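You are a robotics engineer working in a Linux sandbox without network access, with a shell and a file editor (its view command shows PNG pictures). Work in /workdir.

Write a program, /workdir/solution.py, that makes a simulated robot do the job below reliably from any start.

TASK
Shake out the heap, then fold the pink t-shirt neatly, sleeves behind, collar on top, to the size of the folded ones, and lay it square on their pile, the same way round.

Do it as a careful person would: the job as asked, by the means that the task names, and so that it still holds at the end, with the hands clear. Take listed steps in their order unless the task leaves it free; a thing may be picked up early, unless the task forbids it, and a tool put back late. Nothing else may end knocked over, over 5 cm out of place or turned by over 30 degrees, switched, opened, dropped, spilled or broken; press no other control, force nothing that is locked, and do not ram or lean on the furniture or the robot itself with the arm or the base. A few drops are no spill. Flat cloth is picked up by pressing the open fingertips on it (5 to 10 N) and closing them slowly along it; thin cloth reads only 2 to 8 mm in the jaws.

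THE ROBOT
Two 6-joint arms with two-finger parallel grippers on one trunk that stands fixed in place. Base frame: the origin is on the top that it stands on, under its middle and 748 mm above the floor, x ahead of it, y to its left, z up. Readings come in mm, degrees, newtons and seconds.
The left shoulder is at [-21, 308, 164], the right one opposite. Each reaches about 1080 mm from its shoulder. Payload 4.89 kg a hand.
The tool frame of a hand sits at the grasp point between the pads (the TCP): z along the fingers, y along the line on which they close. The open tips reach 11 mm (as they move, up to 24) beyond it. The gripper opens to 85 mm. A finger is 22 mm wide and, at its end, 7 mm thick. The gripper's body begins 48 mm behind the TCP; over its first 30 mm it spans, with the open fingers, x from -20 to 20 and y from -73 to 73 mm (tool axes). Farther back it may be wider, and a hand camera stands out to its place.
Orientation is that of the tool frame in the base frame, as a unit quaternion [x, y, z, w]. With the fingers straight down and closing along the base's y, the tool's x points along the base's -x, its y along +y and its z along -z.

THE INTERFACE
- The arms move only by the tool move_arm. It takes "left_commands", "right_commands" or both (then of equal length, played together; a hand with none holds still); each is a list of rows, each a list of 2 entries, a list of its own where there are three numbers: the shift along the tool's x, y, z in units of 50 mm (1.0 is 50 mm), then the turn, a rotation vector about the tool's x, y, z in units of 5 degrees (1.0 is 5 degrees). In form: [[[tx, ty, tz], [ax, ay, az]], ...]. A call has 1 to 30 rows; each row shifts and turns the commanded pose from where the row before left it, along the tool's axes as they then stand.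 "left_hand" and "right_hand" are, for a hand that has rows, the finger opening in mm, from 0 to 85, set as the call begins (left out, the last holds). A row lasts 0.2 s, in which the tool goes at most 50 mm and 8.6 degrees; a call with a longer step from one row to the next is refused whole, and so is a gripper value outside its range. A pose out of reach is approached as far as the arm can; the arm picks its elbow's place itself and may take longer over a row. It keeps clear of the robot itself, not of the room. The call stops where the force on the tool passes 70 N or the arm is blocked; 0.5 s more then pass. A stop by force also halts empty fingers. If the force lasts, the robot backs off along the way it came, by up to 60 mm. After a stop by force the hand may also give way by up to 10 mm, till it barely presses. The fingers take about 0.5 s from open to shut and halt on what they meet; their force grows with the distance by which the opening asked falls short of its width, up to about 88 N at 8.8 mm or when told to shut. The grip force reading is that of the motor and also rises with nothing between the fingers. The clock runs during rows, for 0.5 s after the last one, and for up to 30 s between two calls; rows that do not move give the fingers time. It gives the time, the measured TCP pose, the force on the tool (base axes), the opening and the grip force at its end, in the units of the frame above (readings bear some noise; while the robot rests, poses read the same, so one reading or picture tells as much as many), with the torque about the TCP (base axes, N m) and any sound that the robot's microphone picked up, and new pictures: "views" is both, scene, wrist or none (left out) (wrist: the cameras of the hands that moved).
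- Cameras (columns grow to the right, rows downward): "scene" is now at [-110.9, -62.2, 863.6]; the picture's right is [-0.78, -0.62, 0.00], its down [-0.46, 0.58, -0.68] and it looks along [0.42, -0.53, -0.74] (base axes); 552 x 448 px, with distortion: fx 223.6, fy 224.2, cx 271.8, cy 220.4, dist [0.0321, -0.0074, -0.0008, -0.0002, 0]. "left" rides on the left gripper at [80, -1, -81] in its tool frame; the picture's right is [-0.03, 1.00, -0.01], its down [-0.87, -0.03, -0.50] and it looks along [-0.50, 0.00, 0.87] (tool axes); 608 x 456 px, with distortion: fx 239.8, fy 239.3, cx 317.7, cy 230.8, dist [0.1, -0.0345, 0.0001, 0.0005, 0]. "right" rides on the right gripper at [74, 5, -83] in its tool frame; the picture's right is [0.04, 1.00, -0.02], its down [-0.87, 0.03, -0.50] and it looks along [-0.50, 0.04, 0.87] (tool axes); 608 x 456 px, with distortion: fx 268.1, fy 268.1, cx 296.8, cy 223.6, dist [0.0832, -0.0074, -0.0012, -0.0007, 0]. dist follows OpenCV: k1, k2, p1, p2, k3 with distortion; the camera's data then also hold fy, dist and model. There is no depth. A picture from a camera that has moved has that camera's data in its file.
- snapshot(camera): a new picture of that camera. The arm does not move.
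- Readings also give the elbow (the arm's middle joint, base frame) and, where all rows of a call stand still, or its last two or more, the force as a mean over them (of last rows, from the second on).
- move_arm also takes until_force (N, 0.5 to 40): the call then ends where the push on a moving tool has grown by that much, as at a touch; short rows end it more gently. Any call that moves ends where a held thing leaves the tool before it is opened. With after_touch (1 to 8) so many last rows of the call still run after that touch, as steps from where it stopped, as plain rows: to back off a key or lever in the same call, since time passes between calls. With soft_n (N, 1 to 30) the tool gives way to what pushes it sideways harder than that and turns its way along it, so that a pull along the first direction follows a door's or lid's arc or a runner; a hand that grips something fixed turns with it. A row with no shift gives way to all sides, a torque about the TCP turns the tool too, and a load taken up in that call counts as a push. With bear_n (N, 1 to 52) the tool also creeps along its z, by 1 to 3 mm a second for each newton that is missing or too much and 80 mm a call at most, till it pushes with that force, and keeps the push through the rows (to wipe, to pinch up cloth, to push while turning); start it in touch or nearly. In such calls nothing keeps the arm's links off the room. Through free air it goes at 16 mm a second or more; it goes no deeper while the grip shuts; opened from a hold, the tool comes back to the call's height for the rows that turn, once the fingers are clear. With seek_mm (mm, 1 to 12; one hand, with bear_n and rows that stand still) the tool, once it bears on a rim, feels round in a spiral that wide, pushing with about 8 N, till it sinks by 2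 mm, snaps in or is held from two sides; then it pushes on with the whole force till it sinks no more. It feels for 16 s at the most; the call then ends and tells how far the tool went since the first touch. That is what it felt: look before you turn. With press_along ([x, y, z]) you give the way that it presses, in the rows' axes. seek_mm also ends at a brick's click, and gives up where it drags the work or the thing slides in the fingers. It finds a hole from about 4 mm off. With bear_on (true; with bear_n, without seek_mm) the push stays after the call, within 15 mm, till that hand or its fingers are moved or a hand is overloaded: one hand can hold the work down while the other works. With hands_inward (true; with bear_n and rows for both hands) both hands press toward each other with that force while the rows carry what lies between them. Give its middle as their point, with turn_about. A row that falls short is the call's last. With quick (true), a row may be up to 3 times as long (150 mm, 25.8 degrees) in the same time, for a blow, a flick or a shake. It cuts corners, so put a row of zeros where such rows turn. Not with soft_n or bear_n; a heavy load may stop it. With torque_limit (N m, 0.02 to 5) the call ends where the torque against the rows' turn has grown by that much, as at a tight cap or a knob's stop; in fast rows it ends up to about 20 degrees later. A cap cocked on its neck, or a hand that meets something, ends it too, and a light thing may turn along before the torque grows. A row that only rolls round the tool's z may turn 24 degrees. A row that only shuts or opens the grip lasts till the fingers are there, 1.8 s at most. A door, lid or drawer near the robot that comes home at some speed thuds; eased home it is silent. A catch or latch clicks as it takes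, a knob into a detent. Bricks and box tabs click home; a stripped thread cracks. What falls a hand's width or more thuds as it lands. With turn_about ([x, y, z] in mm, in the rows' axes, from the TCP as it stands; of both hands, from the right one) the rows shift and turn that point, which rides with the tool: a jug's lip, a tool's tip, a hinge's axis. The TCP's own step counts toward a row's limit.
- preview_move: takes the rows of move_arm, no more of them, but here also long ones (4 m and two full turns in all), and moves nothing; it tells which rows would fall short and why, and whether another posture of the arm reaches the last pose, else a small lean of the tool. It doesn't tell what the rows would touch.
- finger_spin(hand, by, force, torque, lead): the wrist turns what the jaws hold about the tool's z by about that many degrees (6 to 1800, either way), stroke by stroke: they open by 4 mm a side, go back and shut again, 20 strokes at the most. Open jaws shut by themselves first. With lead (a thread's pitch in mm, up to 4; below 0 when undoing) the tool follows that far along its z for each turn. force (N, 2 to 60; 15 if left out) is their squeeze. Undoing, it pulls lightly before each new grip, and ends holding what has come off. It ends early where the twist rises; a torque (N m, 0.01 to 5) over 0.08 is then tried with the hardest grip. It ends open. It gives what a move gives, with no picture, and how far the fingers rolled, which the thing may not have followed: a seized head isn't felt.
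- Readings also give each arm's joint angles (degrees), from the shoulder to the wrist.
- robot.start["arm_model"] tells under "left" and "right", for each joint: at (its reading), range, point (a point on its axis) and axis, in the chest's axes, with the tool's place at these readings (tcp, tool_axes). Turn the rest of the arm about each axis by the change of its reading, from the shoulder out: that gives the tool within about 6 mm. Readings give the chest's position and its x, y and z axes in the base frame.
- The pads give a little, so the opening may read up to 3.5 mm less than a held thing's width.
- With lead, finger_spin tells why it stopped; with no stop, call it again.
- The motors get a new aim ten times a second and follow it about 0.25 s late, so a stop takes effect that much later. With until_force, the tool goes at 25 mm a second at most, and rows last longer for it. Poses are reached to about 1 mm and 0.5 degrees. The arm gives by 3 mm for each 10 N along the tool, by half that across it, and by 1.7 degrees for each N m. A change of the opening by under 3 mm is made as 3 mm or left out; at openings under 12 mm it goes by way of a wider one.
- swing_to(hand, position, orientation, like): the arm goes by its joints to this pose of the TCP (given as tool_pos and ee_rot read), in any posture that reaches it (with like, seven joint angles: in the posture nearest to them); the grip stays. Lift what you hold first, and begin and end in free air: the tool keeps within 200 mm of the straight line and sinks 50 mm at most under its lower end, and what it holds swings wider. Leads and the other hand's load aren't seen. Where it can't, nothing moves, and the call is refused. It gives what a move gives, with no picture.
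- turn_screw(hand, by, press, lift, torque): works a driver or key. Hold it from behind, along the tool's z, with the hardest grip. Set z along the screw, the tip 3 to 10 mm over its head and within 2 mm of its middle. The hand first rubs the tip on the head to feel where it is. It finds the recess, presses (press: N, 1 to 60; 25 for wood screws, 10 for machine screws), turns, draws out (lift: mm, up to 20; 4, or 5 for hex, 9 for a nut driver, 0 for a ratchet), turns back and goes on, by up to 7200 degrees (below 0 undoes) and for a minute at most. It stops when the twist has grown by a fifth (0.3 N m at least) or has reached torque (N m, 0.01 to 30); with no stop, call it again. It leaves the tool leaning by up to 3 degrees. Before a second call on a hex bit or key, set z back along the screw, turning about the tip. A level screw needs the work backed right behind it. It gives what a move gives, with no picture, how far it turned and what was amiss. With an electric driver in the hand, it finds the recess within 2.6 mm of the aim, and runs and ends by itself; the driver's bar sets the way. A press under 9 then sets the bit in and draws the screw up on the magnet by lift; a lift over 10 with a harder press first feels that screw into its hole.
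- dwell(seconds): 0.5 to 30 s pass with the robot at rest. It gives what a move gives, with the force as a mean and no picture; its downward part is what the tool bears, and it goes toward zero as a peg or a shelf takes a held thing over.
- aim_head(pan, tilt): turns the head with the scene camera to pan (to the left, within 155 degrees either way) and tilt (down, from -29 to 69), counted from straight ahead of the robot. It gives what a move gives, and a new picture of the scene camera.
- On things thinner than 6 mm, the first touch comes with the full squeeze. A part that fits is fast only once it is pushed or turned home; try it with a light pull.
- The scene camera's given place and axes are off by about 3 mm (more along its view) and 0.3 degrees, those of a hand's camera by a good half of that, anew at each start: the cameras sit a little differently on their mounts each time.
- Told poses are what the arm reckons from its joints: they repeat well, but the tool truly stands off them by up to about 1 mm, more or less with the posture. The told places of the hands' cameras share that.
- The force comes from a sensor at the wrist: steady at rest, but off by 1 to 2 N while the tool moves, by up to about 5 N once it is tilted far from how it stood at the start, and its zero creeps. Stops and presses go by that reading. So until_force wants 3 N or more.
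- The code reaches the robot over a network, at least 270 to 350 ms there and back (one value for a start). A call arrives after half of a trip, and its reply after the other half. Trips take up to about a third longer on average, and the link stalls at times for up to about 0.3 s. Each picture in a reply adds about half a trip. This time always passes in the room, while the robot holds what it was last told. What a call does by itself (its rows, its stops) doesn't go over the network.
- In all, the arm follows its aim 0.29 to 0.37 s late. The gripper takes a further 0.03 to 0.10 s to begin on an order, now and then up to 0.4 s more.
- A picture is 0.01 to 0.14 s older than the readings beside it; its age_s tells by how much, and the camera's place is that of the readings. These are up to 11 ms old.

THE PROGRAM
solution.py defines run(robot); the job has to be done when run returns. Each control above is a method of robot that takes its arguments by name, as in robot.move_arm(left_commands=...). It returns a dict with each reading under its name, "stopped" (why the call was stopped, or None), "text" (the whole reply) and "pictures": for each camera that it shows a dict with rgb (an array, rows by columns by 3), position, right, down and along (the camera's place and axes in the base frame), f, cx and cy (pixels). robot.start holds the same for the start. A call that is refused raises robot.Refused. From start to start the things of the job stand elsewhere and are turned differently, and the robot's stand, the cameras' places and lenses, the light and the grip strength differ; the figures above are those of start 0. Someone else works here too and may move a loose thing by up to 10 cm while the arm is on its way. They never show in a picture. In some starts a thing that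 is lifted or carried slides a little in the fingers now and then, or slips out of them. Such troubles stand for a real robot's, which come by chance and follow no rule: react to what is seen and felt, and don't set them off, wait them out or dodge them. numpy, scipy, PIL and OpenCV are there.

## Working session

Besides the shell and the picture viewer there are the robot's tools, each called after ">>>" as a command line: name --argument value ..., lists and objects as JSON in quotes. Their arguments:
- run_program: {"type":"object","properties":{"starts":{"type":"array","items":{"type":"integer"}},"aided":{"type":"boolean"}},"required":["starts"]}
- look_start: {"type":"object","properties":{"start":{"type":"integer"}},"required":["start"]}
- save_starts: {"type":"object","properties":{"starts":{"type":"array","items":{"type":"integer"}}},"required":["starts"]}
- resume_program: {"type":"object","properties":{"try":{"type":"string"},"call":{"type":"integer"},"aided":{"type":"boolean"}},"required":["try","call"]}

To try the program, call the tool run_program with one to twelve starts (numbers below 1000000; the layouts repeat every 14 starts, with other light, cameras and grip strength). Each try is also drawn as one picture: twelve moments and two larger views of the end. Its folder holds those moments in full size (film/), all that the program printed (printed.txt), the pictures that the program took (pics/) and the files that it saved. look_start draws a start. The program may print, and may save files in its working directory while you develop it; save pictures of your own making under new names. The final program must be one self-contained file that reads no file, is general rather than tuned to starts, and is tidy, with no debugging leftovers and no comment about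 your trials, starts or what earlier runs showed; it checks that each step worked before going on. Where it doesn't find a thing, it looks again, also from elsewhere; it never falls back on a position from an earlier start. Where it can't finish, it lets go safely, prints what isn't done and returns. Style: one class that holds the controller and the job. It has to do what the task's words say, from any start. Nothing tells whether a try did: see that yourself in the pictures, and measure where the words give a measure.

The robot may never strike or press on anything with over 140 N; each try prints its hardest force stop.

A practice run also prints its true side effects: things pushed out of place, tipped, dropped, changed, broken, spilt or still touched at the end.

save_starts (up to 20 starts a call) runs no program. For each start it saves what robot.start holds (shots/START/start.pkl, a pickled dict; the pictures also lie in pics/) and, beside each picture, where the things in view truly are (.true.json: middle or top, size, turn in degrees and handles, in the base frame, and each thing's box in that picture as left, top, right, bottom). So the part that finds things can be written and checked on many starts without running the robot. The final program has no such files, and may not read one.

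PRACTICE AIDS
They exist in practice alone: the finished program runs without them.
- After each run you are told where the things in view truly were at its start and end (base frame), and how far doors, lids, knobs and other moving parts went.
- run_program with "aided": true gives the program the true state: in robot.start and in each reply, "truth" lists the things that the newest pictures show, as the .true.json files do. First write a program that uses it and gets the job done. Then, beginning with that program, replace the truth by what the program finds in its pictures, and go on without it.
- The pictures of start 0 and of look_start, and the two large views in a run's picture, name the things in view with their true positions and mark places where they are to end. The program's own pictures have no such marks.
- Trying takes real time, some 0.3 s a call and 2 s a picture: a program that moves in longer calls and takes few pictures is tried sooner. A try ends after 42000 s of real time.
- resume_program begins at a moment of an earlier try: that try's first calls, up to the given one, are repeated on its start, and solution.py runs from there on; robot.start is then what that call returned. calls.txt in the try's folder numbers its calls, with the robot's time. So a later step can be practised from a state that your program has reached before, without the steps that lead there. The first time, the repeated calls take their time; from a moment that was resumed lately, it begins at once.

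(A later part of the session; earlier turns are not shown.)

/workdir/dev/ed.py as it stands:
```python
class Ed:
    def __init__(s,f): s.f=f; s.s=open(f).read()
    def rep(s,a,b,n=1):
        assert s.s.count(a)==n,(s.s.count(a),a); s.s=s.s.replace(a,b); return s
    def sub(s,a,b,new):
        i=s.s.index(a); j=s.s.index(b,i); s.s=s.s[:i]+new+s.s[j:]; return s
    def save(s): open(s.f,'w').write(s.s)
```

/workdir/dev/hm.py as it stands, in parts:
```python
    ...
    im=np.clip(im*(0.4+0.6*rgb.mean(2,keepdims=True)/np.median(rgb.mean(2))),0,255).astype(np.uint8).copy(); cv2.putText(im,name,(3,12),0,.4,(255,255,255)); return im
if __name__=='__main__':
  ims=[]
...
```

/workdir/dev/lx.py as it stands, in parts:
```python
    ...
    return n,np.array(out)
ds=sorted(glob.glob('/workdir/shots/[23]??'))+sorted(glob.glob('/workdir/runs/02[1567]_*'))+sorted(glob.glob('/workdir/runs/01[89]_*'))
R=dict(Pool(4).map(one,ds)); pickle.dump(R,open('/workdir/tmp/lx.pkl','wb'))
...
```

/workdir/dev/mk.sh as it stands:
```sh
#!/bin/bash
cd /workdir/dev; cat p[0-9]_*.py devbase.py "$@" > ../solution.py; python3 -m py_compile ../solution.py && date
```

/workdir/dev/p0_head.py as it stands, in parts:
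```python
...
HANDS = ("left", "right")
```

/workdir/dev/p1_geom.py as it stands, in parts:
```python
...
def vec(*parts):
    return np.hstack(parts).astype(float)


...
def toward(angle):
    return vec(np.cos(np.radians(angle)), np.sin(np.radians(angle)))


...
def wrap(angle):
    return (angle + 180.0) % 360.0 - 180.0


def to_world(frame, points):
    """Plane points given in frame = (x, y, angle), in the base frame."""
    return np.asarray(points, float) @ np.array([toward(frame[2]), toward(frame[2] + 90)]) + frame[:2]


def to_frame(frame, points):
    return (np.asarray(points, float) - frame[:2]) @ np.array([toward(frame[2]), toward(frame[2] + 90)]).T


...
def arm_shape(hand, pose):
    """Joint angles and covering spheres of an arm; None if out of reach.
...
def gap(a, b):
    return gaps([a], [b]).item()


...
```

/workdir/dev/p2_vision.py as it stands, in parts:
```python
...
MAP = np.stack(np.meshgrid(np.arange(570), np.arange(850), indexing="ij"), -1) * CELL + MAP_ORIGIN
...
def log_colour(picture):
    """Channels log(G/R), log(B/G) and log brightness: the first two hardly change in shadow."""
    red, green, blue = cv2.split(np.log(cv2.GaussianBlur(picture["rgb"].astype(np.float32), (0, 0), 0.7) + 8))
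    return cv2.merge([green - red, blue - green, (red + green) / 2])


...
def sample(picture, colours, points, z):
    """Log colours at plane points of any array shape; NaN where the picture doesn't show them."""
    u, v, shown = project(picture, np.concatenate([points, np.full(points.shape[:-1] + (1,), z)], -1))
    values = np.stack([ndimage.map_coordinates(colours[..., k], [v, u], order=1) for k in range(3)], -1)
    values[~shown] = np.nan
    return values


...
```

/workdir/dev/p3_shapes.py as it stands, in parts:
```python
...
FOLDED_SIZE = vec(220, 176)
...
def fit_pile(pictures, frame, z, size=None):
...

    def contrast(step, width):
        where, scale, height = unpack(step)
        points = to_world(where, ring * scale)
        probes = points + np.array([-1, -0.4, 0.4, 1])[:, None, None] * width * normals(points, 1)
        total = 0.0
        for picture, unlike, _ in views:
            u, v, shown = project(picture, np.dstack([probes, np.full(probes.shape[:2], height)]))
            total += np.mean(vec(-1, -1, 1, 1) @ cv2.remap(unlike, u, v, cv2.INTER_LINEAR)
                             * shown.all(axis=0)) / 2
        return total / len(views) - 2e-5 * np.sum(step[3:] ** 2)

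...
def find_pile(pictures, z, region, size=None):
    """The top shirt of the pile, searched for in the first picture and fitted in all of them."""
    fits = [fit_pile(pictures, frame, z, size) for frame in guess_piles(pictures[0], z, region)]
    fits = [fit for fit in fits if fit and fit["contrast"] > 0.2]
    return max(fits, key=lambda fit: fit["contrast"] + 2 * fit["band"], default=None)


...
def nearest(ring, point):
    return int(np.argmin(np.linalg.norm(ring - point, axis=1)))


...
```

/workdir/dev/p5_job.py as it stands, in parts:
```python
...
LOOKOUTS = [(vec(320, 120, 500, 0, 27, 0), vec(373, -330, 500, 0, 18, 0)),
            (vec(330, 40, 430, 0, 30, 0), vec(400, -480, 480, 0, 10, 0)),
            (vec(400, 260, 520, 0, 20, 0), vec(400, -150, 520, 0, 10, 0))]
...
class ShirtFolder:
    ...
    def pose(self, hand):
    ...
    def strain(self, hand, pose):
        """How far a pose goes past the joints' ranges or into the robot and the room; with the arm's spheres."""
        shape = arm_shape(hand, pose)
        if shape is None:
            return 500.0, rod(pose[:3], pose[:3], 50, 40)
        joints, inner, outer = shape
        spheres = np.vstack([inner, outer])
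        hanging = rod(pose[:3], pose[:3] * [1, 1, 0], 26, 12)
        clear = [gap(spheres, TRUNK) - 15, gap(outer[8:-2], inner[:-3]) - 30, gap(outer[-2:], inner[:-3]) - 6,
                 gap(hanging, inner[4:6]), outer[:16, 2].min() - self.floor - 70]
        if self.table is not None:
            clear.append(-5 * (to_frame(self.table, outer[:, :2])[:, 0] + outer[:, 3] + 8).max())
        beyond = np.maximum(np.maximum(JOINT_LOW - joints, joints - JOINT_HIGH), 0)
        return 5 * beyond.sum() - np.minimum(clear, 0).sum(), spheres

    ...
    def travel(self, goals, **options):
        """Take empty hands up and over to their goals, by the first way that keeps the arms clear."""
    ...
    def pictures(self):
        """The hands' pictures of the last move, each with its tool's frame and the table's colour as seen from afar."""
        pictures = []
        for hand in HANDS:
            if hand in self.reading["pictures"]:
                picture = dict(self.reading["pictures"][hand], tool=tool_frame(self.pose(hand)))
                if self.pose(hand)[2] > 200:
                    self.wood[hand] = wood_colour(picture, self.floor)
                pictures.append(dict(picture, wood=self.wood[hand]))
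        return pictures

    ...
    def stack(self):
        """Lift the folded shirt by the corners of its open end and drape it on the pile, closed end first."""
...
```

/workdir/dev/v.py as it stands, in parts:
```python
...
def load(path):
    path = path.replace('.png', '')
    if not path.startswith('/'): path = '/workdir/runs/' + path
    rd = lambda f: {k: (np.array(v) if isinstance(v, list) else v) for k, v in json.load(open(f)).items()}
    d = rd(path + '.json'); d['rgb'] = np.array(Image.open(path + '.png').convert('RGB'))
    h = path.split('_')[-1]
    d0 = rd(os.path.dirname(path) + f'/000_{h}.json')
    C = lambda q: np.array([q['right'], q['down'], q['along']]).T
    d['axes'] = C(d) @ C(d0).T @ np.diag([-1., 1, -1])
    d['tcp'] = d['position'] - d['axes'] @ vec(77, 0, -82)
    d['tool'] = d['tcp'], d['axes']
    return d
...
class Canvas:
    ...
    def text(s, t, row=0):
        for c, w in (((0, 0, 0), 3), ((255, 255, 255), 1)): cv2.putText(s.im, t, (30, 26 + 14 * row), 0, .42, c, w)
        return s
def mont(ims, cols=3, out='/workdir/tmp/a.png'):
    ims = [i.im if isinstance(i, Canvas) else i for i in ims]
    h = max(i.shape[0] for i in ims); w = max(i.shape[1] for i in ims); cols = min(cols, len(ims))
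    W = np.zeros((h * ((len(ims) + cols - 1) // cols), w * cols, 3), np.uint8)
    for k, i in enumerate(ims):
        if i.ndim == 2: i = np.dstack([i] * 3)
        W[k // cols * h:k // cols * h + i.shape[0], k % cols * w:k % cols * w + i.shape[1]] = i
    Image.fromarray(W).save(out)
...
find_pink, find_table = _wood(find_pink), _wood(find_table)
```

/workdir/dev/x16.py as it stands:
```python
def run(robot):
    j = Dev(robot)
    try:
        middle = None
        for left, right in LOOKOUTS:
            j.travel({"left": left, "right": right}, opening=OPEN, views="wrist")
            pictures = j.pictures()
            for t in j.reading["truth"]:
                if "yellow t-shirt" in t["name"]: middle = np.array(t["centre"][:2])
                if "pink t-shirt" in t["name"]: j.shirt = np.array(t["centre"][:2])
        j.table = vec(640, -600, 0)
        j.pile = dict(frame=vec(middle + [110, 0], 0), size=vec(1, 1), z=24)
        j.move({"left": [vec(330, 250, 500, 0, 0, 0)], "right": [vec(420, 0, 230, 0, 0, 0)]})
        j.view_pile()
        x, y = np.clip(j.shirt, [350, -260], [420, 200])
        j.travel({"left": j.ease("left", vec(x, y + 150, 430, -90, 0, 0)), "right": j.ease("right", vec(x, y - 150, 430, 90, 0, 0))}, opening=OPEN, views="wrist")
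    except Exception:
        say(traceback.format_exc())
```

>>> run_program --starts '[245,325,213,266,310,202,222,324,290,323,220,224]' --aided true

```text
start 245: the program ran to its end; ended at 9 s after 3 calls; force stops 0; side effects: none; picture: runs/036_start245/film.png
truly, at the start (base frame, mm): pink t-shirt middle [423.0, -299.0, 26.0], its own corners (two of the hem, then the upper outer ends) [[422.0, -379.0, -5.0], [419.0, -306.0, -5.0], [524.0, -256.0, -5.0], [343.0, -349.0, -5.0]], the middle of its top edge [450.0, -217.0, -1.0], 21% lying open
truly, at the end (base frame, mm): pink t-shirt middle [423.0, -299.0, 26.0], its own corners (two of the hem, then the upper outer ends) [[422.0, -379.0, -5.0], [419.0, -306.0, -5.0], [524.0, -256.0, -5.0], [343.0, -349.0, -5.0]], the middle of its top edge [450.0, -217.0, -1.0], 21% lying open

start 325: the program ran to its end; ended at 10 s after 3 calls; force stops 0; side effects: none; picture: runs/036_start325/film.png
truly, at the start (base frame, mm): pink t-shirt middle [396.0, -392.0, 25.0], its own corners (two of the hem, then the upper outer ends) [[393.0, -472.0, -5.0], [391.0, -399.0, -5.0], [498.0, -352.0, -6.0], [314.0, -440.0, -6.0]], the middle of its top edge [426.0, -311.0, -2.0], 20% lying open
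truly, at the end (base frame, mm): pink t-shirt middle [396.0, -392.0, 25.0], its own corners (two of the hem, then the upper outer ends) [[393.0, -472.0, -5.0], [391.0, -399.0, -5.0], [498.0, -352.0, -6.0], [314.0, -440.0, -6.0]], the middle of its top edge [426.0, -311.0, -2.0], 20% lying open

start 213: the program ran to its end; ended at 9 s after 3 calls; force stops 0; side effects: none; picture: runs/036_start213/film.png
truly, at the start (base frame, mm): pink t-shirt middle [396.0, -392.0, 25.0], its own corners (two of the hem, then the upper outer ends) [[393.0, -472.0, -5.0], [391.0, -399.0, -5.0], [498.0, -352.0, -6.0], [314.0, -440.0, -6.0]], the middle of its top edge [426.0, -311.0, -2.0], 20% lying open; folded yellow t-shirt middle [183.0, 161.0, 23.0]; folded purple t-shirt middle [186.0, 153.0, 3.0]
truly, at the end (base frame, mm): pink t-shirt middle [396.0, -392.0, 25.0], its own corners (two of the hem, then the upper outer ends) [[393.0, -472.0, -5.0], [391.0, -399.0, -5.0], [498.0, -352.0, -6.0], [314.0, -440.0, -6.0]], the middle of its top edge [426.0, -311.0, -2.0], 20% lying open

start 266: the program ran to its end; ended at 9 s after 3 calls; force stops 0; side effects: none; picture: runs/036_start266/film.png
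truly, at the start (base frame, mm): pink t-shirt middle [313.0, -429.0, 23.0], its own corners (two of the hem, then the upper outer ends) [[319.0, -508.0, -7.0], [309.0, -435.0, -7.0], [410.0, -377.0, -7.0], [237.0, -485.0, -7.0]], the middle of its top edge [334.0, -344.0, -3.0], 20% lying open
truly, at the end (base frame, mm): pink t-shirt middle [313.0, -429.0, 23.0], its own corners (two of the hem, then the upper outer ends) [[319.0, -508.0, -7.0], [309.0, -435.0, -7.0], [410.0, -377.0, -7.0], [237.0, -485.0, -7.0]], the middle of its top edge [334.0, -344.0, -3.0], 20% lying open

start 310: the program ran to its end; ended at 9 s after 3 calls; force stops 0; side effects: none; picture: runs/036_start310/film.png
truly, at the start (base frame, mm): pink t-shirt middle [406.0, -269.0, 28.0], its own corners (two of the hem, then the upper outer ends) [[429.0, -345.0, -2.0], [404.0, -276.0, -2.0], [491.0, -198.0, -3.0], [344.0, -340.0, -3.0]], the middle of its top edge [409.0, -182.0, 1.0], 21% lying open
truly, at the end (base frame, mm): pink t-shirt middle [406.0, -269.0, 28.0], its own corners (two of the hem, then the upper outer ends) [[429.0, -345.0, -2.0], [404.0, -276.0, -2.0], [491.0, -198.0, -3.0], [344.0, -340.0, -3.0]], the middle of its top edge [409.0, -182.0, 1.0], 21% lying open

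start 202: the program ran to its end; ended at 11 s after 3 calls; force stops 0; side effects: none; picture: runs/036_start202/film.png
truly, at the start (base frame, mm): pink t-shirt middle [345.0, -441.0, 24.0], its own corners (two of the hem, then the upper outer ends) [[362.0, -518.0, -6.0], [343.0, -448.0, -6.0], [436.0, -377.0, -7.0], [278.0, -506.0, -7.0]], the middle of its top edge [355.0, -355.0, -3.0], 21% lying open
truly, at the end (base frame, mm): pink t-shirt middle [345.0, -441.0, 24.0], its own corners (two of the hem, then the upper outer ends) [[362.0, -518.0, -6.0], [343.0, -448.0, -6.0], [436.0, -377.0, -7.0], [278.0, -506.0, -7.0]], the middle of its top edge [355.0, -355.0, -3.0], 21% lying open

start 222: the program ran to its end; ended at 9 s after 3 calls; force stops 0; side effects: none; picture: runs/036_start222/film.png
truly, at the start (base frame, mm): pink t-shirt middle [273.0, -410.0, 22.0], its own corners (two of the hem, then the upper outer ends) [[268.0, -489.0, -8.0], [269.0, -417.0, -8.0], [377.0, -373.0, -8.0], [190.0, -455.0, -8.0]], the middle of its top edge [306.0, -330.0, -4.0], 21% lying open
truly, at the end (base frame, mm): pink t-shirt middle [273.0, -410.0, 22.0], its own corners (two of the hem, then the upper outer ends) [[268.0, -489.0, -8.0], [269.0, -417.0, -8.0], [377.0, -373.0, -8.0], [190.0, -455.0, -8.0]], the middle of its top edge [306.0, -330.0, -4.0], 21% lying open

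start 324: the program ran to its end; ended at 10 s after 3 calls; force stops 0; side effects: none; picture: runs/036_start324/film.png
truly, at the start (base frame, mm): pink t-shirt middle [406.0, -269.0, 28.0], its own corners (two of the hem, then the upper outer ends) [[429.0, -345.0, -2.0], [404.0, -276.0, -2.0], [491.0, -198.0, -3.0], [344.0, -340.0, -3.0]], the middle of its top edge [409.0, -182.0, 1.0], 21% lying open; folded yellow t-shirt middle [135.0, 198.0, 26.0]; folded purple t-shirt middle [143.0, 198.0, 6.0]
truly, at the end (base frame, mm): pink t-shirt middle [406.0, -269.0, 28.0], its own corners (two of the hem, then the upper outer ends) [[429.0, -345.0, -2.0], [404.0, -276.0, -2.0], [491.0, -198.0, -3.0], [344.0, -340.0, -3.0]], the middle of its top edge [409.0, -182.0, 1.0], 21% lying open

start 290: the program ran to its end; ended at 9 s after 3 calls; force stops 0; side effects: none; picture: runs/036_start290/film.png
truly, at the start (base frame, mm): pink t-shirt middle [310.0, -321.0, 30.0], its own corners (two of the hem, then the upper outer ends) [[309.0, -400.0, 0.0], [306.0, -328.0, 0.0], [413.0, -279.0, 0.0], [230.0, -370.0, 0.0]], the middle of its top edge [339.0, -239.0, 4.0], 20% lying open
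truly, at the end (base frame, mm): pink t-shirt middle [310.0, -321.0, 30.0], its own corners (two of the hem, then the upper outer ends) [[309.0, -400.0, 0.0], [306.0, -328.0, 0.0], [413.0, -279.0, 0.0], [230.0, -370.0, 0.0]], the middle of its top edge [339.0, -239.0, 4.0], 20% lying open

start 323: the program ran to its end; ended at 9 s after 3 calls; force stops 0; side effects: none; picture: runs/036_start323/film.png
truly, at the start (base frame, mm): pink t-shirt middle [371.0, -324.0, 28.0], its own corners (two of the hem, then the upper outer ends) [[369.0, -403.0, -2.0], [366.0, -330.0, -2.0], [473.0, -282.0, -3.0], [289.0, -372.0, -3.0]], the middle of its top edge [400.0, -242.0, 1.0], 21% lying open
truly, at the end (base frame, mm): pink t-shirt middle [371.0, -324.0, 28.0], its own corners (two of the hem, then the upper outer ends) [[369.0, -403.0, -2.0], [366.0, -330.0, -2.0], [473.0, -282.0, -3.0], [289.0, -372.0, -3.0]], the middle of its top edge [400.0, -242.0, 1.0], 21% lying open

start 220: the program ran to its end; ended at 9 s after 3 calls; force stops 0; side effects: none; picture: runs/036_start220/film.png
truly, at the start (base frame, mm): pink t-shirt middle [310.0, -321.0, 30.0], its own corners (two of the hem, then the upper outer ends) [[309.0, -400.0, 0.0], [306.0, -328.0, 0.0], [413.0, -279.0, 0.0], [230.0, -370.0, 0.0]], the middle of its top edge [339.0, -239.0, 4.0], 20% lying open
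truly, at the end (base frame, mm): pink t-shirt middle [310.0, -321.0, 30.0], its own corners (two of the hem, then the upper outer ends) [[309.0, -400.0, 0.0], [306.0, -328.0, 0.0], [413.0, -279.0, 0.0], [230.0, -370.0, 0.0]], the middle of its top edge [339.0, -239.0, 4.0], 20% lying open

start 224: the program ran to its end; ended at 9 s after 3 calls; force stops 0; side effects: none; picture: runs/036_start224/film.png
truly, at the start (base frame, mm): pink t-shirt middle [313.0, -429.0, 23.0], its own corners (two of the hem, then the upper outer ends) [[319.0, -508.0, -7.0], [309.0, -435.0, -7.0], [410.0, -377.0, -7.0], [237.0, -485.0, -7.0]], the middle of its top edge [334.0, -344.0, -3.0], 20% lying open
truly, at the end (base frame, mm): pink t-shirt middle [313.0, -429.0, 23.0], its own corners (two of the hem, then the upper outer ends) [[319.0, -508.0, -7.0], [309.0, -435.0, -7.0], [410.0, -377.0, -7.0], [237.0, -485.0, -7.0]], the middle of its top edge [334.0, -344.0, -3.0], 20% lying open
```

```bash
cd /workdir/dev; cp final_026.py ../solution.py; grep -l Traceback ../runs/02[89]*/log.txt; ls ../runs/028_start333/pics | grep png | tr '\n' ' '; nproc
```

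```text
2grep: ../runs/02[89]*/log.txt: No such file or directory
ls: cannot access '../runs/028_start333/pics': No such file or directory
```

```bash
cd /workdir/runs; tail -n 12 035_start333/log.txt | cut -c1-250; echo; cat 035_start221/log.txt | cut -c1-300; for f in 03[56]*/log.txt; do grep -h "Error\|Mishap:" $f | tail -1; done | sort | uniq -c; ls 035_start333/pics | tr '\n' ' '
```

```text
     right [399, -480, 479, 0, 10, -1] F [0.4, -0.3, -0.1] gap 85.1 0.1 j [-29, -11, 0, 74, 54, 94, -29]
      T c [305, -324, 28] own [[330, -399, -2], [303, -331, -2], [387, -250, -2], [245, -397, -2]] neck [305, -237, 2] open 0.21 top 108.0
[3 t=8.0 real=7] rows=9 {'left_hand': 85.0, 'right_hand': 85.0, 'views': 'wrist'} 
     left [399, 261, 519, 0, 20, 1] F [-0.1, -0.4, -0.4] gap 85.1 0.0 j [3, 2, 0, 55, 37, 88, 3]
     right [400, -148, 519, 0, 10, 1] F [0.6, -0.7, 0.1] gap 85.1 0.0 j [19, 3, 0, 55, 48, 87, 19]
      T c [305, -324, 28] own [[330, -399, -2], [303, -331, -2], [387, -250, -2], [245, -397, -2]] neck [305, -237, 2] open 0.21 top 108.0
Traceback (most recent call last):
  File "solution.py", line 1340, in run
    j.pile = dict(frame=vec(middle + [110, 0], 0), size=vec(1, 1), z=24)
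                            ~~~~~~~^~~~~~~~~~
TypeError: unsupported operand type(s) for +: 'NoneType' and 'list'


[1 t=2.6 real=2] rows=13 {'left_hand': 85.0, 'right_hand': 85.0, 'views': 'wrist'} STOP stopped in row 6 (left hand): the arm was blocked (forearm on something outside); the commanded pose is now the measured one
     left [459, -31, 256, 0, 16, 0] F [-0.3, 0.6, -1.1] gap 85.0 0.1 j [32, 21, 0, 73, 80, 82, 31]
     right [315, -465, 246, 0, 11, 0] F [-0.6, 0.2, -0.2] gap 85.0 0.1 j [-34, -30, 0, 122, 82, 96, -34]
     TEXT the left forearm leant on something, up to 79 N
     TEXT hardest press of base, trunk or arm so far: 47 N
     TEXT stops so far: 1
     TEXT stopped in row 6 (left hand): the arm was blocked (forearm on something outside); the commanded pose is now the measured one
      T c [305, -324, 28] own [[330, -399, -2], [303, -331, -2], [387, -250, -2], [245, -397, -2]] neck [305, -237, 2] open 0.21 top 108.0
Traceback (most recent call last):
  File "solution.py", line 1334, in run
    j.travel({"left": left, "right": right}, opening=OPEN, views="wrist")
    ~~~~~~~~^^^^^^^^^^^^^^^^^^^^^^^^^^^^^^^^^^^^^^^^^^^^^^^^^^^^^^^^^^^^^
  File "solution.py", line 734, in travel
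    self.move(best, **options)
    ~~~~~~~~~^^^^^^^^^^^^^^^^^
  File "solution.py", line 681, in move
    self.send(**order, **options)
    ~~~~~~~~~^^^^^^^^^^^^^^^^^^^^
  File "solution.py", line 1294, in send
    ShirtFolder.send(self, **order)
    ~~~~~~~~~~~~~~~~^^^^^^^^^^^^^^^
  File "solution.py", line 663, in send
    raise Mishap(self.reading["stopped"])
<run_path>.Mishap: stopped in row 6 (left hand): the arm was blocked (forearm on something outside); the commanded pose is now the measured one

      1 <run_path>.Mishap: stopped in row 6 (left hand): the arm was blocked (forearm on something outside); the commanded pose is now the measured one
     23 TypeError: unsupported operand type(s) for +: 'NoneType' and 'list'
000_left.json 000_left.png 000_right.json 000_right.png 000_scene.json 000_scene.png 001_left.json 001_left.png 001_right.json 001_right.png 002_left.json 002_left.png 002_right.json 002_right.png 003_left.json 003_left.png 003_right.json 003_right.png 
```

```bash
cd /workdir/dev; python3 - <<'EOF'
from v import *
for n in (221,249,263,333,235,207):
    s=pickle.load(open(f'/workdir/shots/{n}/start.pkl','rb'))
    print(n,s['left_tool_pos'],s['right_tool_pos'],s['left_joint angles'],s['left_elbow'])
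t=json.load(open('/workdir/shots/221/pics/000_scene.true.json'))
print(t if isinstance(t,dict) else [(x['name'],x.get('centre')) for x in t])
print(sorted(os.listdir('/workdir/runs/035_start221/film')), os.listdir('/workdir/runs/035_start221/pics'))
EOF
```

```text
221 [473.8, -30.2, 278.1] [315.2, -464.5, 268.7] [34.8, 14.8, 0.0, 83.2, 98.0, 90.0, 34.8] [145.1, 352.0, 575.0]
249 [474.6, -17.6, 287.8] [363.3, -427.7, 331.8] [33.7, 13.4, 0.0, 83.5, 96.9, 90.0, 33.7] [137.8, 358.8, 577.2]
263 [388.8, -3.5, 354.3] [378.0, -415.3, 269.6] [37.7, 3.6, 0.0, 85.2, 88.8, 90.0, 37.8] [76.9, 398.0, 588.0]
333 [387.6, -25.9, 321.1] [343.2, -444.1, 297.7] [39.7, 6.1, 0.0, 87.3, 93.5, 90.0, 39.7] [89.9, 386.0, 587.1]
235 [466.7, -87.1, 359.6] [340.1, -447.1, 264.1] [39.4, 20.1, 0.0, 64.3, 84.4, 90.0, 39.4] [168.1, 322.0, 563.0]
207 [384.6, -54.4, 363.1] [330.7, -453.7, 330.3] [42.1, 9.2, 0.0, 77.6, 86.8, 90.0, 42.2] [104.8, 369.0, 584.0]
{'time_s': 0.0, 'things': [{'name': 'pink t-shirt', 'centre': [305.0, -324.0, 28.0], 'corners': [[322.0, -216.0, -2.0], [228.0, -418.0, 0.0], [282.0, -434.0, 0.0], [406.0, -247.0, 5.0]], 'top_z': 108.0, 'own_corners': [[330.0, -399.0, -2.0], [303.0, -331.0, -2.0], [387.0, -250.0, -2.0], [245.0, -397.0, -2.0]], 'lies_open': 0.21, 'neck': [305.0, -237.0, 2.0]}]}
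['00_0s.png', '01_0s.png', '02_0s.png', '03_0s.png', '04_0s.png', '05_0s.png', '06_3s.png', '07_3s.png', '08_3s.png', '09_3s.png', '10_3s.png', '11_3s.png'] ['001_right.png', '000_scene.png', '000_left.json', '001_right.json', '000_left.png', '000_scene.json', '000_right.png', '001_left.png', '001_left.json', '000_right.json']
```

View /workdir/runs/035_start221/film.png

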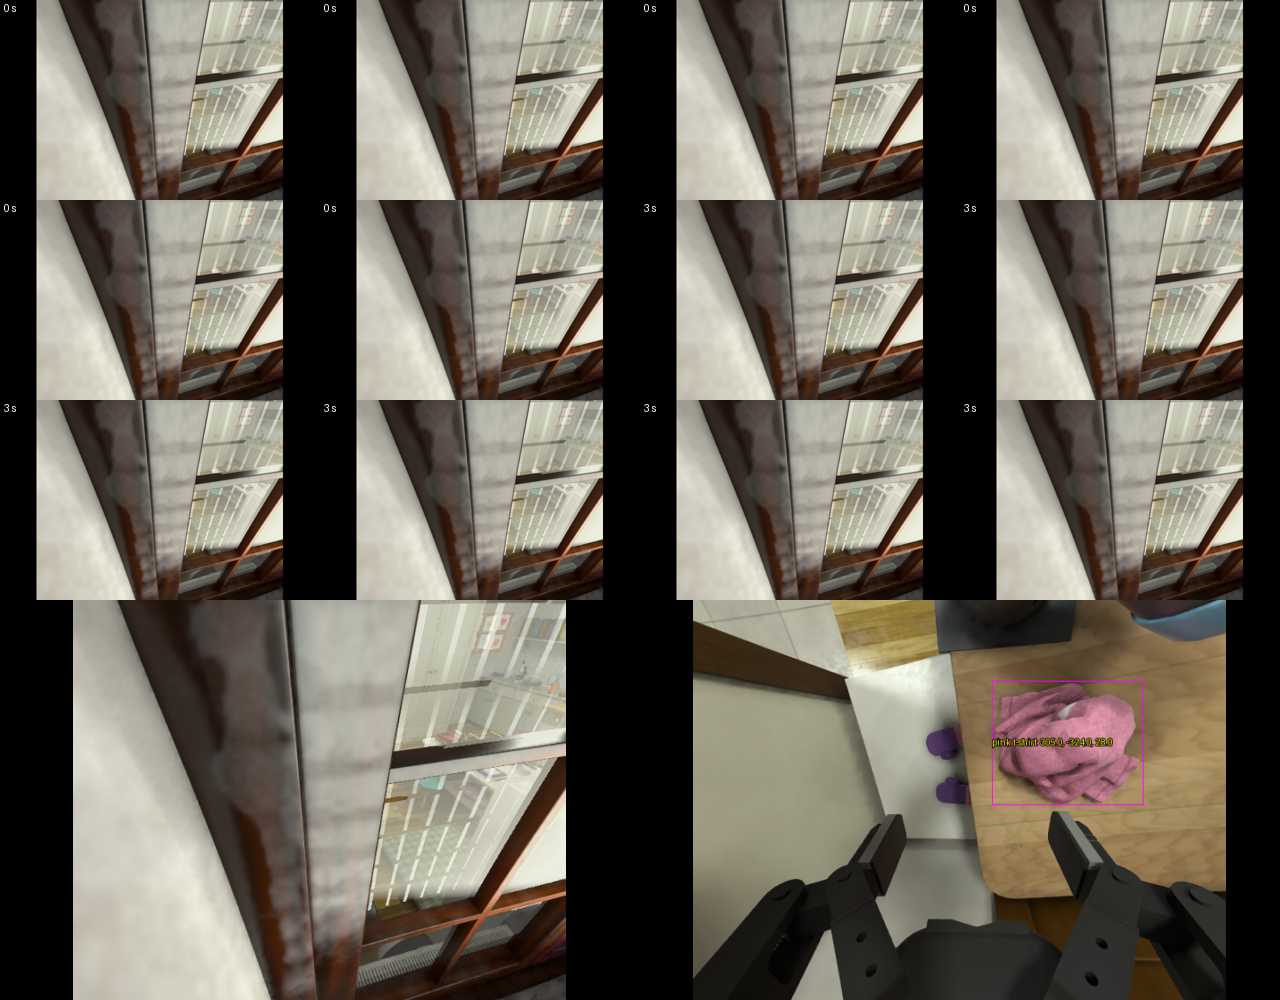

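```bash
cd /workdir/dev; cat > fm.py <<'EOF'
"""first moves: true door clearance over saved starts"""
from v import *
import types
T={}
for k in range(14):
    r=[r for r in sorted(glob.glob('/workdir/runs/02[67]_*')) if int(r.split('start')[1])%14==k and '155' not in r][0]
    T[k]=find_table([load(f'{r}/pics/001_{h}') for h in HANDS],-4)
print({k:(int(t[:2]@toward(t[2])),t[2].item()) for k,t in T.items()})
pickle.dump(T,open('/workdir/tmp/tables.pkl','wb'))
def clear(j,way,t):
    worst=1e9; arms=1e9
    keys=np.array([way[h] for h in HANDS])
    for s in np.linspace(0,2,41):
        k=min(int(s),1); P=keys[:,k]+(s-k)*(keys[:,k+1]-keys[:,k]); S=[]
        for h,p in zip(HANDS,P):
            _,i,o=arm_shape(h,p); S.append(np.vstack([i,o]))
            worst=min(worst,-(to_frame(t,o[:,:2])[:,0]+o[:,3]).max())
        arms=min(arms,gap(*S))
        if s==0: first=worst
    return first,worst,arms
rows=[]
for d in sorted(glob.glob('/workdir/shots/[23]??')):
    n=int(d[-3:]); s=pickle.load(open(d+'/start.pkl','rb')); j=ShirtFolder(types.SimpleNamespace(start=s)); got=[]
    j.move=lambda way,**o: got.append(way)
    j.travel(dict(zip(HANDS,LOOKOUTS[0])))
    j.table=t=find_table(j.pictures(),-4)
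    j.travel(dict(zip(HANDS,LOOKOUTS[0])))
    tt=T[n%14]
    rows.append(vec(n,n%14,t[:2]@toward(t[2])-tt[:2]@toward(tt[2]),t[2]-tt[2],clear(j,got[0],tt),clear(j,got[1],tt)[1:]))
rows=np.array(rows)
print('start layout dfar dangle | door at start, old door, old arms, new door, new arms')
print(rows[np.argsort(rows[:,5]-np.minimum(rows[:,4],20))[:6]]); print(rows[np.argsort(rows[:,7])[:4]]); print(rows[np.argsort(-np.abs(rows[:,2])-5*np.abs(rows[:,3]))[:4]]); print(rows[:,8].min())
for k in range(14): print(k,[int(clear(None,{h:[a[i],(a[i]+b[i])/2,b[i]] for i,h in enumerate(HANDS)},T[k])[1]) for a,b in zip(LOOKOUTS,LOOKOUTS[1:])],end=' ')
EOF
python3 fm.py; python3 -c "
import json;print([t['name'] for t in json.load(open('/workdir/shots/213/pics/000_left.true.json'))['things']])"
```

```text
{0: (692, -6.75), 1: (687, -0.75), 2: (708, 6.75), 3: (744, -7.5), 4: (692, -3.0), 5: (700, -3.0), 6: (736, -4.5), 7: (704, 1.5), 8: (743, -3.0), 9: (696, -1.5), 10: (704, 1.5), 11: (588, 6.0), 12: (668, -3.0), 13: (732, -5.25)}
start layout dfar dangle | door at start, old door, old arms, new door, new arms
[[221.   11.    4.   -0.8  50.4 -58.5 213.3  50.4 200.7]
 [277.   11.    0.    0.   48.6  48.6 190.2  48.6 190.2]
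 [291.   11.    8.   -0.8  48.7  48.7 225.1  48.7 225.1]
 [235.   11.    4.    0.   49.2  49.2 222.5  49.2 222.5]
 [249.   11.    0.    0.   51.6  51.6 270.3  51.6 270.3]
 [222.   12.   -4.    1.5  61.4  61.4 301.7  61.4 301.7]]
[[277.   11.    0.    0.   48.6  48.6 190.2  48.6 190.2]
 [291.   11.    8.   -0.8  48.7  48.7 225.1  48.7 225.1]
 [235.   11.    4.    0.   49.2  49.2 222.5  49.2 222.5]
 [221.   11.    4.   -0.8  50.4 -58.5 213.3  50.4 200.7]]
[[200.    4.  -12.    1.5 171.5 169.8 249.  169.8 249. ]
 [228.    4.  -12.    1.5 247.9 169.8 267.  169.8 267. ]
 [298.    4.  -12.    1.5 171.4 169.8 256.7 169.8 256.7]
 [276.   10.  -12.    1.5 243.  207.3 245.  207.3 245. ]]
170.46653481772967
0 [144, 144] 1 [172, 149] 2 [180, 139] 3 [190, 190] 4 [169, 164] 5 [177, 172] 6 [205, 205] 7 [187, 155] 8 [221, 216] 9 [181, 161] 10 [187, 155] 11 [62, 21] 12 [145, 140] 13 [195, 195] ['pink t-shirt', 'folded yellow t-shirt', 'folded purple t-shirt']
```

```bash
cd /workdir/dev; python3 - <<'EOF'
from ed import Ed
e=Ed('p5_job.py')
e.rep('''        for left, right in LOOKOUTS:
''','''        self.table = find_table(self.pictures(), self.floor)
        for left, right in LOOKOUTS:
''')
e.rep('''if self.pose(hand)[2] > 200:''','''if self.pose(hand)[2] > 200 or hand not in self.wood:''')
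e.rep('''                 gap(hanging, inner[4:6]), outer[:16, 2].min() - self.floor - 70]
        if self.table is not None:
            clear.append(-5 * (to_frame(self.table, outer[:, :2])[:, 0] + outer[:, 3] + 8).max())
''','''                 gap(hanging, inner[4:6]), outer[:16, 2].min() - self.floor - 70,
                 -5 * (to_frame(self.table, outer[:, :2])[:, 0] + outer[:, 3] + 8).max()]
''')
e.save()
e=Ed('x16.py')
e.rep('''        middle = None
''','''        j.table = find_table(j.pictures(), j.floor)
''')
e.rep('''        j.table = vec(640, -600, 0)
        j.pile = dict(frame=vec(middle + [110, 0], 0), size=vec(1, 1), z=24)
''','''        heaps = np.array([(313,-429),(371,-324),(406,-269),(396,-392),(305,-340),(375,-337),(345,-441),(423,-299),(303,-522),(HX,HY),(310,-321),(305,-324),(273,-410),(283,-414)])
        tab = [(209,167,-10),(202,227,2),(213,265,40),(278,110,-29),(207,206,-4),(200,259,42),(301,35,-1),(205,223,5),(179,198,84),(219,214,2),(211,183,8),(122,197,5),(149,161,-10),(279,261,34)]
        j.pile = dict(frame=vec(tab[nearest(heaps, j.shirt)]), size=vec(1, 1), z=24)
''')
import json
c=[t for t in json.load(open('/workdir/shots/219/pics/000_right.true.json'))['things'] if 'pink' in t['name']][0]['centre']
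e.rep('HX,HY',f'{c[0]},{c[1]}'); e.save()
EOF
./mk.sh x16.py
```

```text
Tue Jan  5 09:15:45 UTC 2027
```

>>> run_program --starts '[333,337,329,221,315,280,249,155,213,202,290,323]' --aided true

```text
start 333: the program ran to its end; ended at 25 s after 8 calls; force stops 0; side effects: none; picture: runs/037_start333/film.png
truly, at the start (base frame, mm): pink t-shirt middle [305.0, -324.0, 28.0], its own corners (two of the hem, then the upper outer ends) [[330.0, -399.0, -2.0], [303.0, -331.0, -2.0], [387.0, -250.0, -2.0], [245.0, -397.0, -2.0]], the middle of its top edge [305.0, -237.0, 2.0], 21% lying open
truly, at the end (base frame, mm): pink t-shirt middle [305.0, -324.0, 28.0], its own corners (two of the hem, then the upper outer ends) [[330.0, -399.0, -2.0], [303.0, -331.0, -2.0], [387.0, -250.0, -2.0], [245.0, -397.0, -2.0]], the middle of its top edge [305.0, -237.0, 2.0], 21% lying open

start 337: the program ran to its end; ended at 24 s after 8 calls; force stops 0; side effects: none; picture: runs/037_start337/film.png
truly, at the start (base frame, mm): pink t-shirt middle [371.0, -324.0, 28.0], its own corners (two of the hem, then the upper outer ends) [[369.0, -403.0, -2.0], [366.0, -330.0, -2.0], [473.0, -282.0, -3.0], [289.0, -372.0, -3.0]], the middle of its top edge [400.0, -242.0, 1.0], 21% lying open
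truly, at the end (base frame, mm): pink t-shirt middle [371.0, -324.0, 28.0], its own corners (two of the hem, then the upper outer ends) [[369.0, -403.0, -2.0], [366.0, -330.0, -2.0], [473.0, -282.0, -3.0], [289.0, -372.0, -3.0]], the middle of its top edge [400.0, -242.0, 1.0], 21% lying open

start 329: the program ran to its end; ended at 26 s after 8 calls; force stops 0; side effects: none; picture: runs/037_start329/film.png
truly, at the start (base frame, mm): pink t-shirt middle [423.0, -299.0, 26.0], its own corners (two of the hem, then the upper outer ends) [[422.0, -379.0, -5.0], [419.0, -306.0, -5.0], [524.0, -256.0, -5.0], [343.0, -349.0, -5.0]], the middle of its top edge [450.0, -217.0, -1.0], 21% lying open
truly, at the end (base frame, mm): pink t-shirt middle [423.0, -299.0, 26.0], its own corners (two of the hem, then the upper outer ends) [[422.0, -379.0, -5.0], [419.0, -306.0, -5.0], [524.0, -256.0, -5.0], [343.0, -349.0, -5.0]], the middle of its top edge [450.0, -217.0, -1.0], 21% lying open

start 221: the program ran to its end; ended at 26 s after 8 calls; force stops 0; side effects: none; picture: runs/037_start221/film.png
truly, at the start (base frame, mm): pink t-shirt middle [305.0, -324.0, 28.0], its own corners (two of the hem, then the upper outer ends) [[330.0, -399.0, -2.0], [303.0, -331.0, -2.0], [387.0, -250.0, -2.0], [245.0, -397.0, -2.0]], the middle of its top edge [305.0, -237.0, 2.0], 21% lying open
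truly, at the end (base frame, mm): pink t-shirt middle [305.0, -324.0, 28.0], its own corners (two of the hem, then the upper outer ends) [[330.0, -399.0, -2.0], [303.0, -331.0, -2.0], [387.0, -250.0, -2.0], [245.0, -397.0, -2.0]], the middle of its top edge [305.0, -237.0, 2.0], 21% lying open

start 315: the program ran to its end; ended at 25 s after 8 calls; force stops 0; side effects: none; picture: runs/037_start315/film.png
truly, at the start (base frame, mm): pink t-shirt middle [423.0, -299.0, 26.0], its own corners (two of the hem, then the upper outer ends) [[422.0, -379.0, -5.0], [419.0, -306.0, -5.0], [524.0, -256.0, -5.0], [343.0, -349.0, -5.0]], the middle of its top edge [450.0, -217.0, -1.0], 21% lying open
truly, at the end (base frame, mm): pink t-shirt middle [423.0, -299.0, 26.0], its own corners (two of the hem, then the upper outer ends) [[422.0, -379.0, -5.0], [419.0, -306.0, -5.0], [524.0, -256.0, -5.0], [343.0, -349.0, -5.0]], the middle of its top edge [450.0, -217.0, -1.0], 21% lying open

start 280: the program ran to its end; ended at 24 s after 8 calls; force stops 0; side effects: none; picture: runs/037_start280/film.png
truly, at the start (base frame, mm): pink t-shirt middle [313.0, -429.0, 23.0], its own corners (two of the hem, then the upper outer ends) [[319.0, -508.0, -7.0], [309.0, -435.0, -7.0], [410.0, -377.0, -7.0], [237.0, -485.0, -7.0]], the middle of its top edge [334.0, -344.0, -3.0], 20% lying open
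truly, at the end (base frame, mm): pink t-shirt middle [313.0, -429.0, 23.0], its own corners (two of the hem, then the upper outer ends) [[319.0, -508.0, -7.0], [309.0, -435.0, -7.0], [410.0, -377.0, -7.0], [237.0, -485.0, -7.0]], the middle of its top edge [334.0, -344.0, -3.0], 20% lying open

start 249: the program ran to its end; ended at 27 s after 8 calls; force stops 0; side effects: none; picture: runs/037_start249/film.png
truly, at the start (base frame, mm): pink t-shirt middle [305.0, -324.0, 28.0], its own corners (two of the hem, then the upper outer ends) [[330.0, -399.0, -2.0], [303.0, -331.0, -2.0], [387.0, -250.0, -2.0], [245.0, -397.0, -2.0]], the middle of its top edge [305.0, -237.0, 2.0], 21% lying open
truly, at the end (base frame, mm): pink t-shirt middle [305.0, -324.0, 28.0], its own corners (two of the hem, then the upper outer ends) [[330.0, -399.0, -2.0], [303.0, -331.0, -2.0], [387.0, -250.0, -2.0], [245.0, -397.0, -2.0]], the middle of its top edge [305.0, -237.0, 2.0], 21% lying open

start 155: the program ran to its end; ended at 25 s after 8 calls; force stops 0; side effects: none; picture: runs/037_start155/film.png
truly, at the start (base frame, mm): pink t-shirt middle [371.0, -324.0, 28.0], its own corners (two of the hem, then the upper outer ends) [[369.0, -403.0, -2.0], [366.0, -330.0, -2.0], [473.0, -282.0, -3.0], [289.0, -372.0, -3.0]], the middle of its top edge [400.0, -242.0, 1.0], 21% lying open
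truly, at the end (base frame, mm): pink t-shirt middle [371.0, -324.0, 28.0], its own corners (two of the hem, then the upper outer ends) [[369.0, -403.0, -2.0], [366.0, -330.0, -2.0], [473.0, -282.0, -3.0], [289.0, -372.0, -3.0]], the middle of its top edge [400.0, -242.0, 1.0], 21% lying open

start 213: the program ran to its end; ended at 25 s after 8 calls; force stops 0; side effects: none; picture: runs/037_start213/film.png
truly, at the start (base frame, mm): pink t-shirt middle [396.0, -392.0, 25.0], its own corners (two of the hem, then the upper outer ends) [[393.0, -472.0, -5.0], [391.0, -399.0, -5.0], [498.0, -352.0, -6.0], [314.0, -440.0, -6.0]], the middle of its top edge [426.0, -311.0, -2.0], 20% lying open; folded yellow t-shirt middle [183.0, 161.0, 23.0]; folded purple t-shirt middle [186.0, 153.0, 3.0]
truly, at the end (base frame, mm): pink t-shirt middle [396.0, -392.0, 25.0], its own corners (two of the hem, then the upper outer ends) [[393.0, -472.0, -5.0], [391.0, -399.0, -5.0], [498.0, -352.0, -6.0], [314.0, -440.0, -6.0]], the middle of its top edge [426.0, -311.0, -2.0], 20% lying open

start 202: the program ran to its end; ended at 26 s after 8 calls; force stops 0; side effects: none; picture: runs/037_start202/film.png
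truly, at the start (base frame, mm): pink t-shirt middle [345.0, -441.0, 24.0], its own corners (two of the hem, then the upper outer ends) [[362.0, -518.0, -6.0], [343.0, -448.0, -6.0], [436.0, -377.0, -7.0], [278.0, -506.0, -7.0]], the middle of its top edge [355.0, -355.0, -3.0], 21% lying open
truly, at the end (base frame, mm): pink t-shirt middle [345.0, -441.0, 24.0], its own corners (two of the hem, then the upper outer ends) [[362.0, -518.0, -6.0], [343.0, -448.0, -6.0], [436.0, -377.0, -7.0], [278.0, -506.0, -7.0]], the middle of its top edge [355.0, -355.0, -3.0], 21% lying open

start 290: the program ran to its end; ended at 25 s after 8 calls; force stops 0; side effects: none; picture: runs/037_start290/film.png
truly, at the start (base frame, mm): pink t-shirt middle [310.0, -321.0, 30.0], its own corners (two of the hem, then the upper outer ends) [[309.0, -400.0, 0.0], [306.0, -328.0, 0.0], [413.0, -279.0, 0.0], [230.0, -370.0, 0.0]], the middle of its top edge [339.0, -239.0, 4.0], 20% lying open
truly, at the end (base frame, mm): pink t-shirt middle [310.0, -321.0, 30.0], its own corners (two of the hem, then the upper outer ends) [[309.0, -400.0, 0.0], [306.0, -328.0, 0.0], [413.0, -279.0, 0.0], [230.0, -370.0, 0.0]], the middle of its top edge [339.0, -239.0, 4.0], 20% lying open

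start 323: the program ran to its end; ended at 25 s after 8 calls; force stops 0; side effects: none; picture: runs/037_start323/film.png
truly, at the start (base frame, mm): pink t-shirt middle [371.0, -324.0, 28.0], its own corners (two of the hem, then the upper outer ends) [[369.0, -403.0, -2.0], [366.0, -330.0, -2.0], [473.0, -282.0, -3.0], [289.0, -372.0, -3.0]], the middle of its top edge [400.0, -242.0, 1.0], 21% lying open
truly, at the end (base frame, mm): pink t-shirt middle [371.0, -324.0, 28.0], its own corners (two of the hem, then the upper outer ends) [[369.0, -403.0, -2.0], [366.0, -330.0, -2.0], [473.0, -282.0, -3.0], [289.0, -372.0, -3.0]], the middle of its top edge [400.0, -242.0, 1.0], 21% lying open
```

```bash
cd /workdir/dev; cp final_026.py ../solution.py; ls ../runs | tail -1; grep -l "Traceback\|STOP" ../runs/037*/log.txt
```

```text
037_start337
```

```bash
cd /workdir/dev; cat > rv.py <<'EOF'
"""regression of the survey's vision"""
from v import *
from multiprocessing import Pool
cv2.setNumThreads(1)
TAB=np.array([(209,167,-10),(202,227,2),(213,265,40),(278,110,-29),(207,206,-4),(200,259,42),(301,35,-1),(205,223,5),(179,198,84),(219,214,2),(211,183,8),(120,195,5),(149,161,-10),(279,261,34)],float)
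T=pickle.load(open('/workdir/tmp/tables.pkl','rb'))
def runs():
    d={}
    for r in sorted(glob.glob('/workdir/runs/01[89]_*')+glob.glob('/workdir/runs/02[1567]_*')+glob.glob('/workdir/runs/03[5-9]_*')+glob.glob('/workdir/runs/04*')): d[int(r.split('start')[1])]=r
    return d
def topof(t):
    local=to_frame(t,MAP); return (local[...,0]<4)&(local[...,0]>-780)&(local[...,1]>-4)&(local[...,1]<1100)
def sets(r):
    looks,views=[],[]
    for f in sorted(glob.glob(r+'/pics/0[01]?_right.png'))[1:]:
        p=load(f); l=f.replace('_right','_left')
        if os.path.exists(l):
            if not views: looks.append([load(l),p])
        elif p['position'][2]>280 and len(views)<2: views.append(p)
    return looks,views
def one(a):
    n,r=a; k=n%14; top=topof(T[k]); looks,views=sets(r); out=[]
    err=lambda p: np.full(7,999.) if p is None else vec(to_frame(TAB[k],to_world(p['frame'],[-110*p['size'][0],0]))+[107,0],wrap(p['frame'][2]-TAB[k][2]),p['contrast'],p['size']*FOLDED_SIZE,p['z'])
    for i,ps in enumerate(looks):
        if os.environ.get('TB'):
            t=find_table(ps,-4)
            if np.abs(to_frame(T[k],t[:2])).max()>25: print(n,i,'table',t,T[k])
        out.append((n,i,*err(find_pile(ps[:1],24,top,vec(1,1)))))
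    if views: out.append((n,9,*err(find_pile(views,24,top))))
    return out
if __name__=='__main__':
    R=runs()
    if sys.argv[1:]: R={int(n):R[int(n)] for n in sys.argv[1:]}
    A=np.array(sum(Pool(2).map(one,list(R.items())),[]))
    bad=(np.abs(A[:,2:4]).max(1)>np.where(A[:,1]==9,8,25))|(np.abs(A[:,4])>np.where(A[:,1]==9,3,12))
    print(len(R),'starts',len(A),'cases; bad:',' '.join(f'{int(a[0])}/{int(a[1])}:'+('none' if a[2]==999 else f'{a[2]:.0f},{a[3]:.0f},{a[4]:.0f},c{a[5]:.2f}') for a in A[bad]))
    for nm,m in (('look',A[:,1]<9),('view',A[:,1]==9)):
        B=A[m&~bad]; print(nm,len(B),'mean',B[:,2:].mean(0).round(2).tolist(),'sd',B[:,2:].std(0).round(2).tolist(),'lowest contrast',[(int(b[0]),round(b[5].item(),2)) for b in B[np.argsort(B[:,5])[:5]]])
EOF
time TB=1 python3 rv.py
```

```text
95 starts 227 cases; bad: 116/0:none 155/0:none 155/1:none 155/2:none 221/2:none 249/2:-6,-364,-86,c0.21 263/2:207,399,-177,c0.25 322/2:none 333/2:none 222/2:none 290/2:65,444,178,c0.26
look 133 mean [-1.09, 0.98, 0.12, 0.45, 220.0, 176.0, 24.0] sd [3.15, 2.25, 0.69, 0.1, 0.0, 0.0, 0.0] lowest contrast [(249, 0.21), (116, 0.21), (333, 0.22), (138, 0.22), (158, 0.23)]
view 83 mean [-0.35, 0.11, -0.18, 0.61, 214.04, 176.26, 26.91] sd [2.63, 2.22, 0.45, 0.09, 2.54, 1.54, 4.15] lowest contrast [(73, 0.34), (112, 0.36), (137, 0.41), (333, 0.42), (290, 0.43)]
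real	1m21.619s
user	2m31.526s
sys	0m7.995s
```

```bash
cd /workdir/dev; python3 - <<'EOF'
from rv import *
R=runs(); ims=[]; pl=[]
for n in (155,116,249,333,138,158,290,322):
    looks,views=sets(R[n]); p=looks[0][0]; f=TAB[n%14]; c=to_world(f,[-110,0])
    ims.append(Canvas(p,24,x=(c[0]-170,c[0]+170),y=(c[1]-170,c[1]+170),mm=1.6,grid=1000).text(str(n)).im)
    pts=to_world(f,np.stack(np.meshgrid(np.arange(-200,-35,3),np.arange(-72,73,3)),-1).reshape(-1,2))
    s=sample(p,log_colour(p),pts,24); im=np.zeros((213,213,3),np.uint8)
    for a in (4,4.5,5,5.5): im[:,int((a-3.5)*100)]=60
    for a in (0,-.5,-1): im[int(20-a*130)]=60
    for q in s[np.isfinite(s[:,0])]:
        for k,col in ((0,(255,80,80)),(1,(80,160,255))):
            im[int(np.clip(20-q[k]*130,0,212)),int(np.clip((q[2]-3.5)*100,0,212))]=col
    pl.append(im)
mont(ims+pl,8)
EOF
```

```text
(no output)
```

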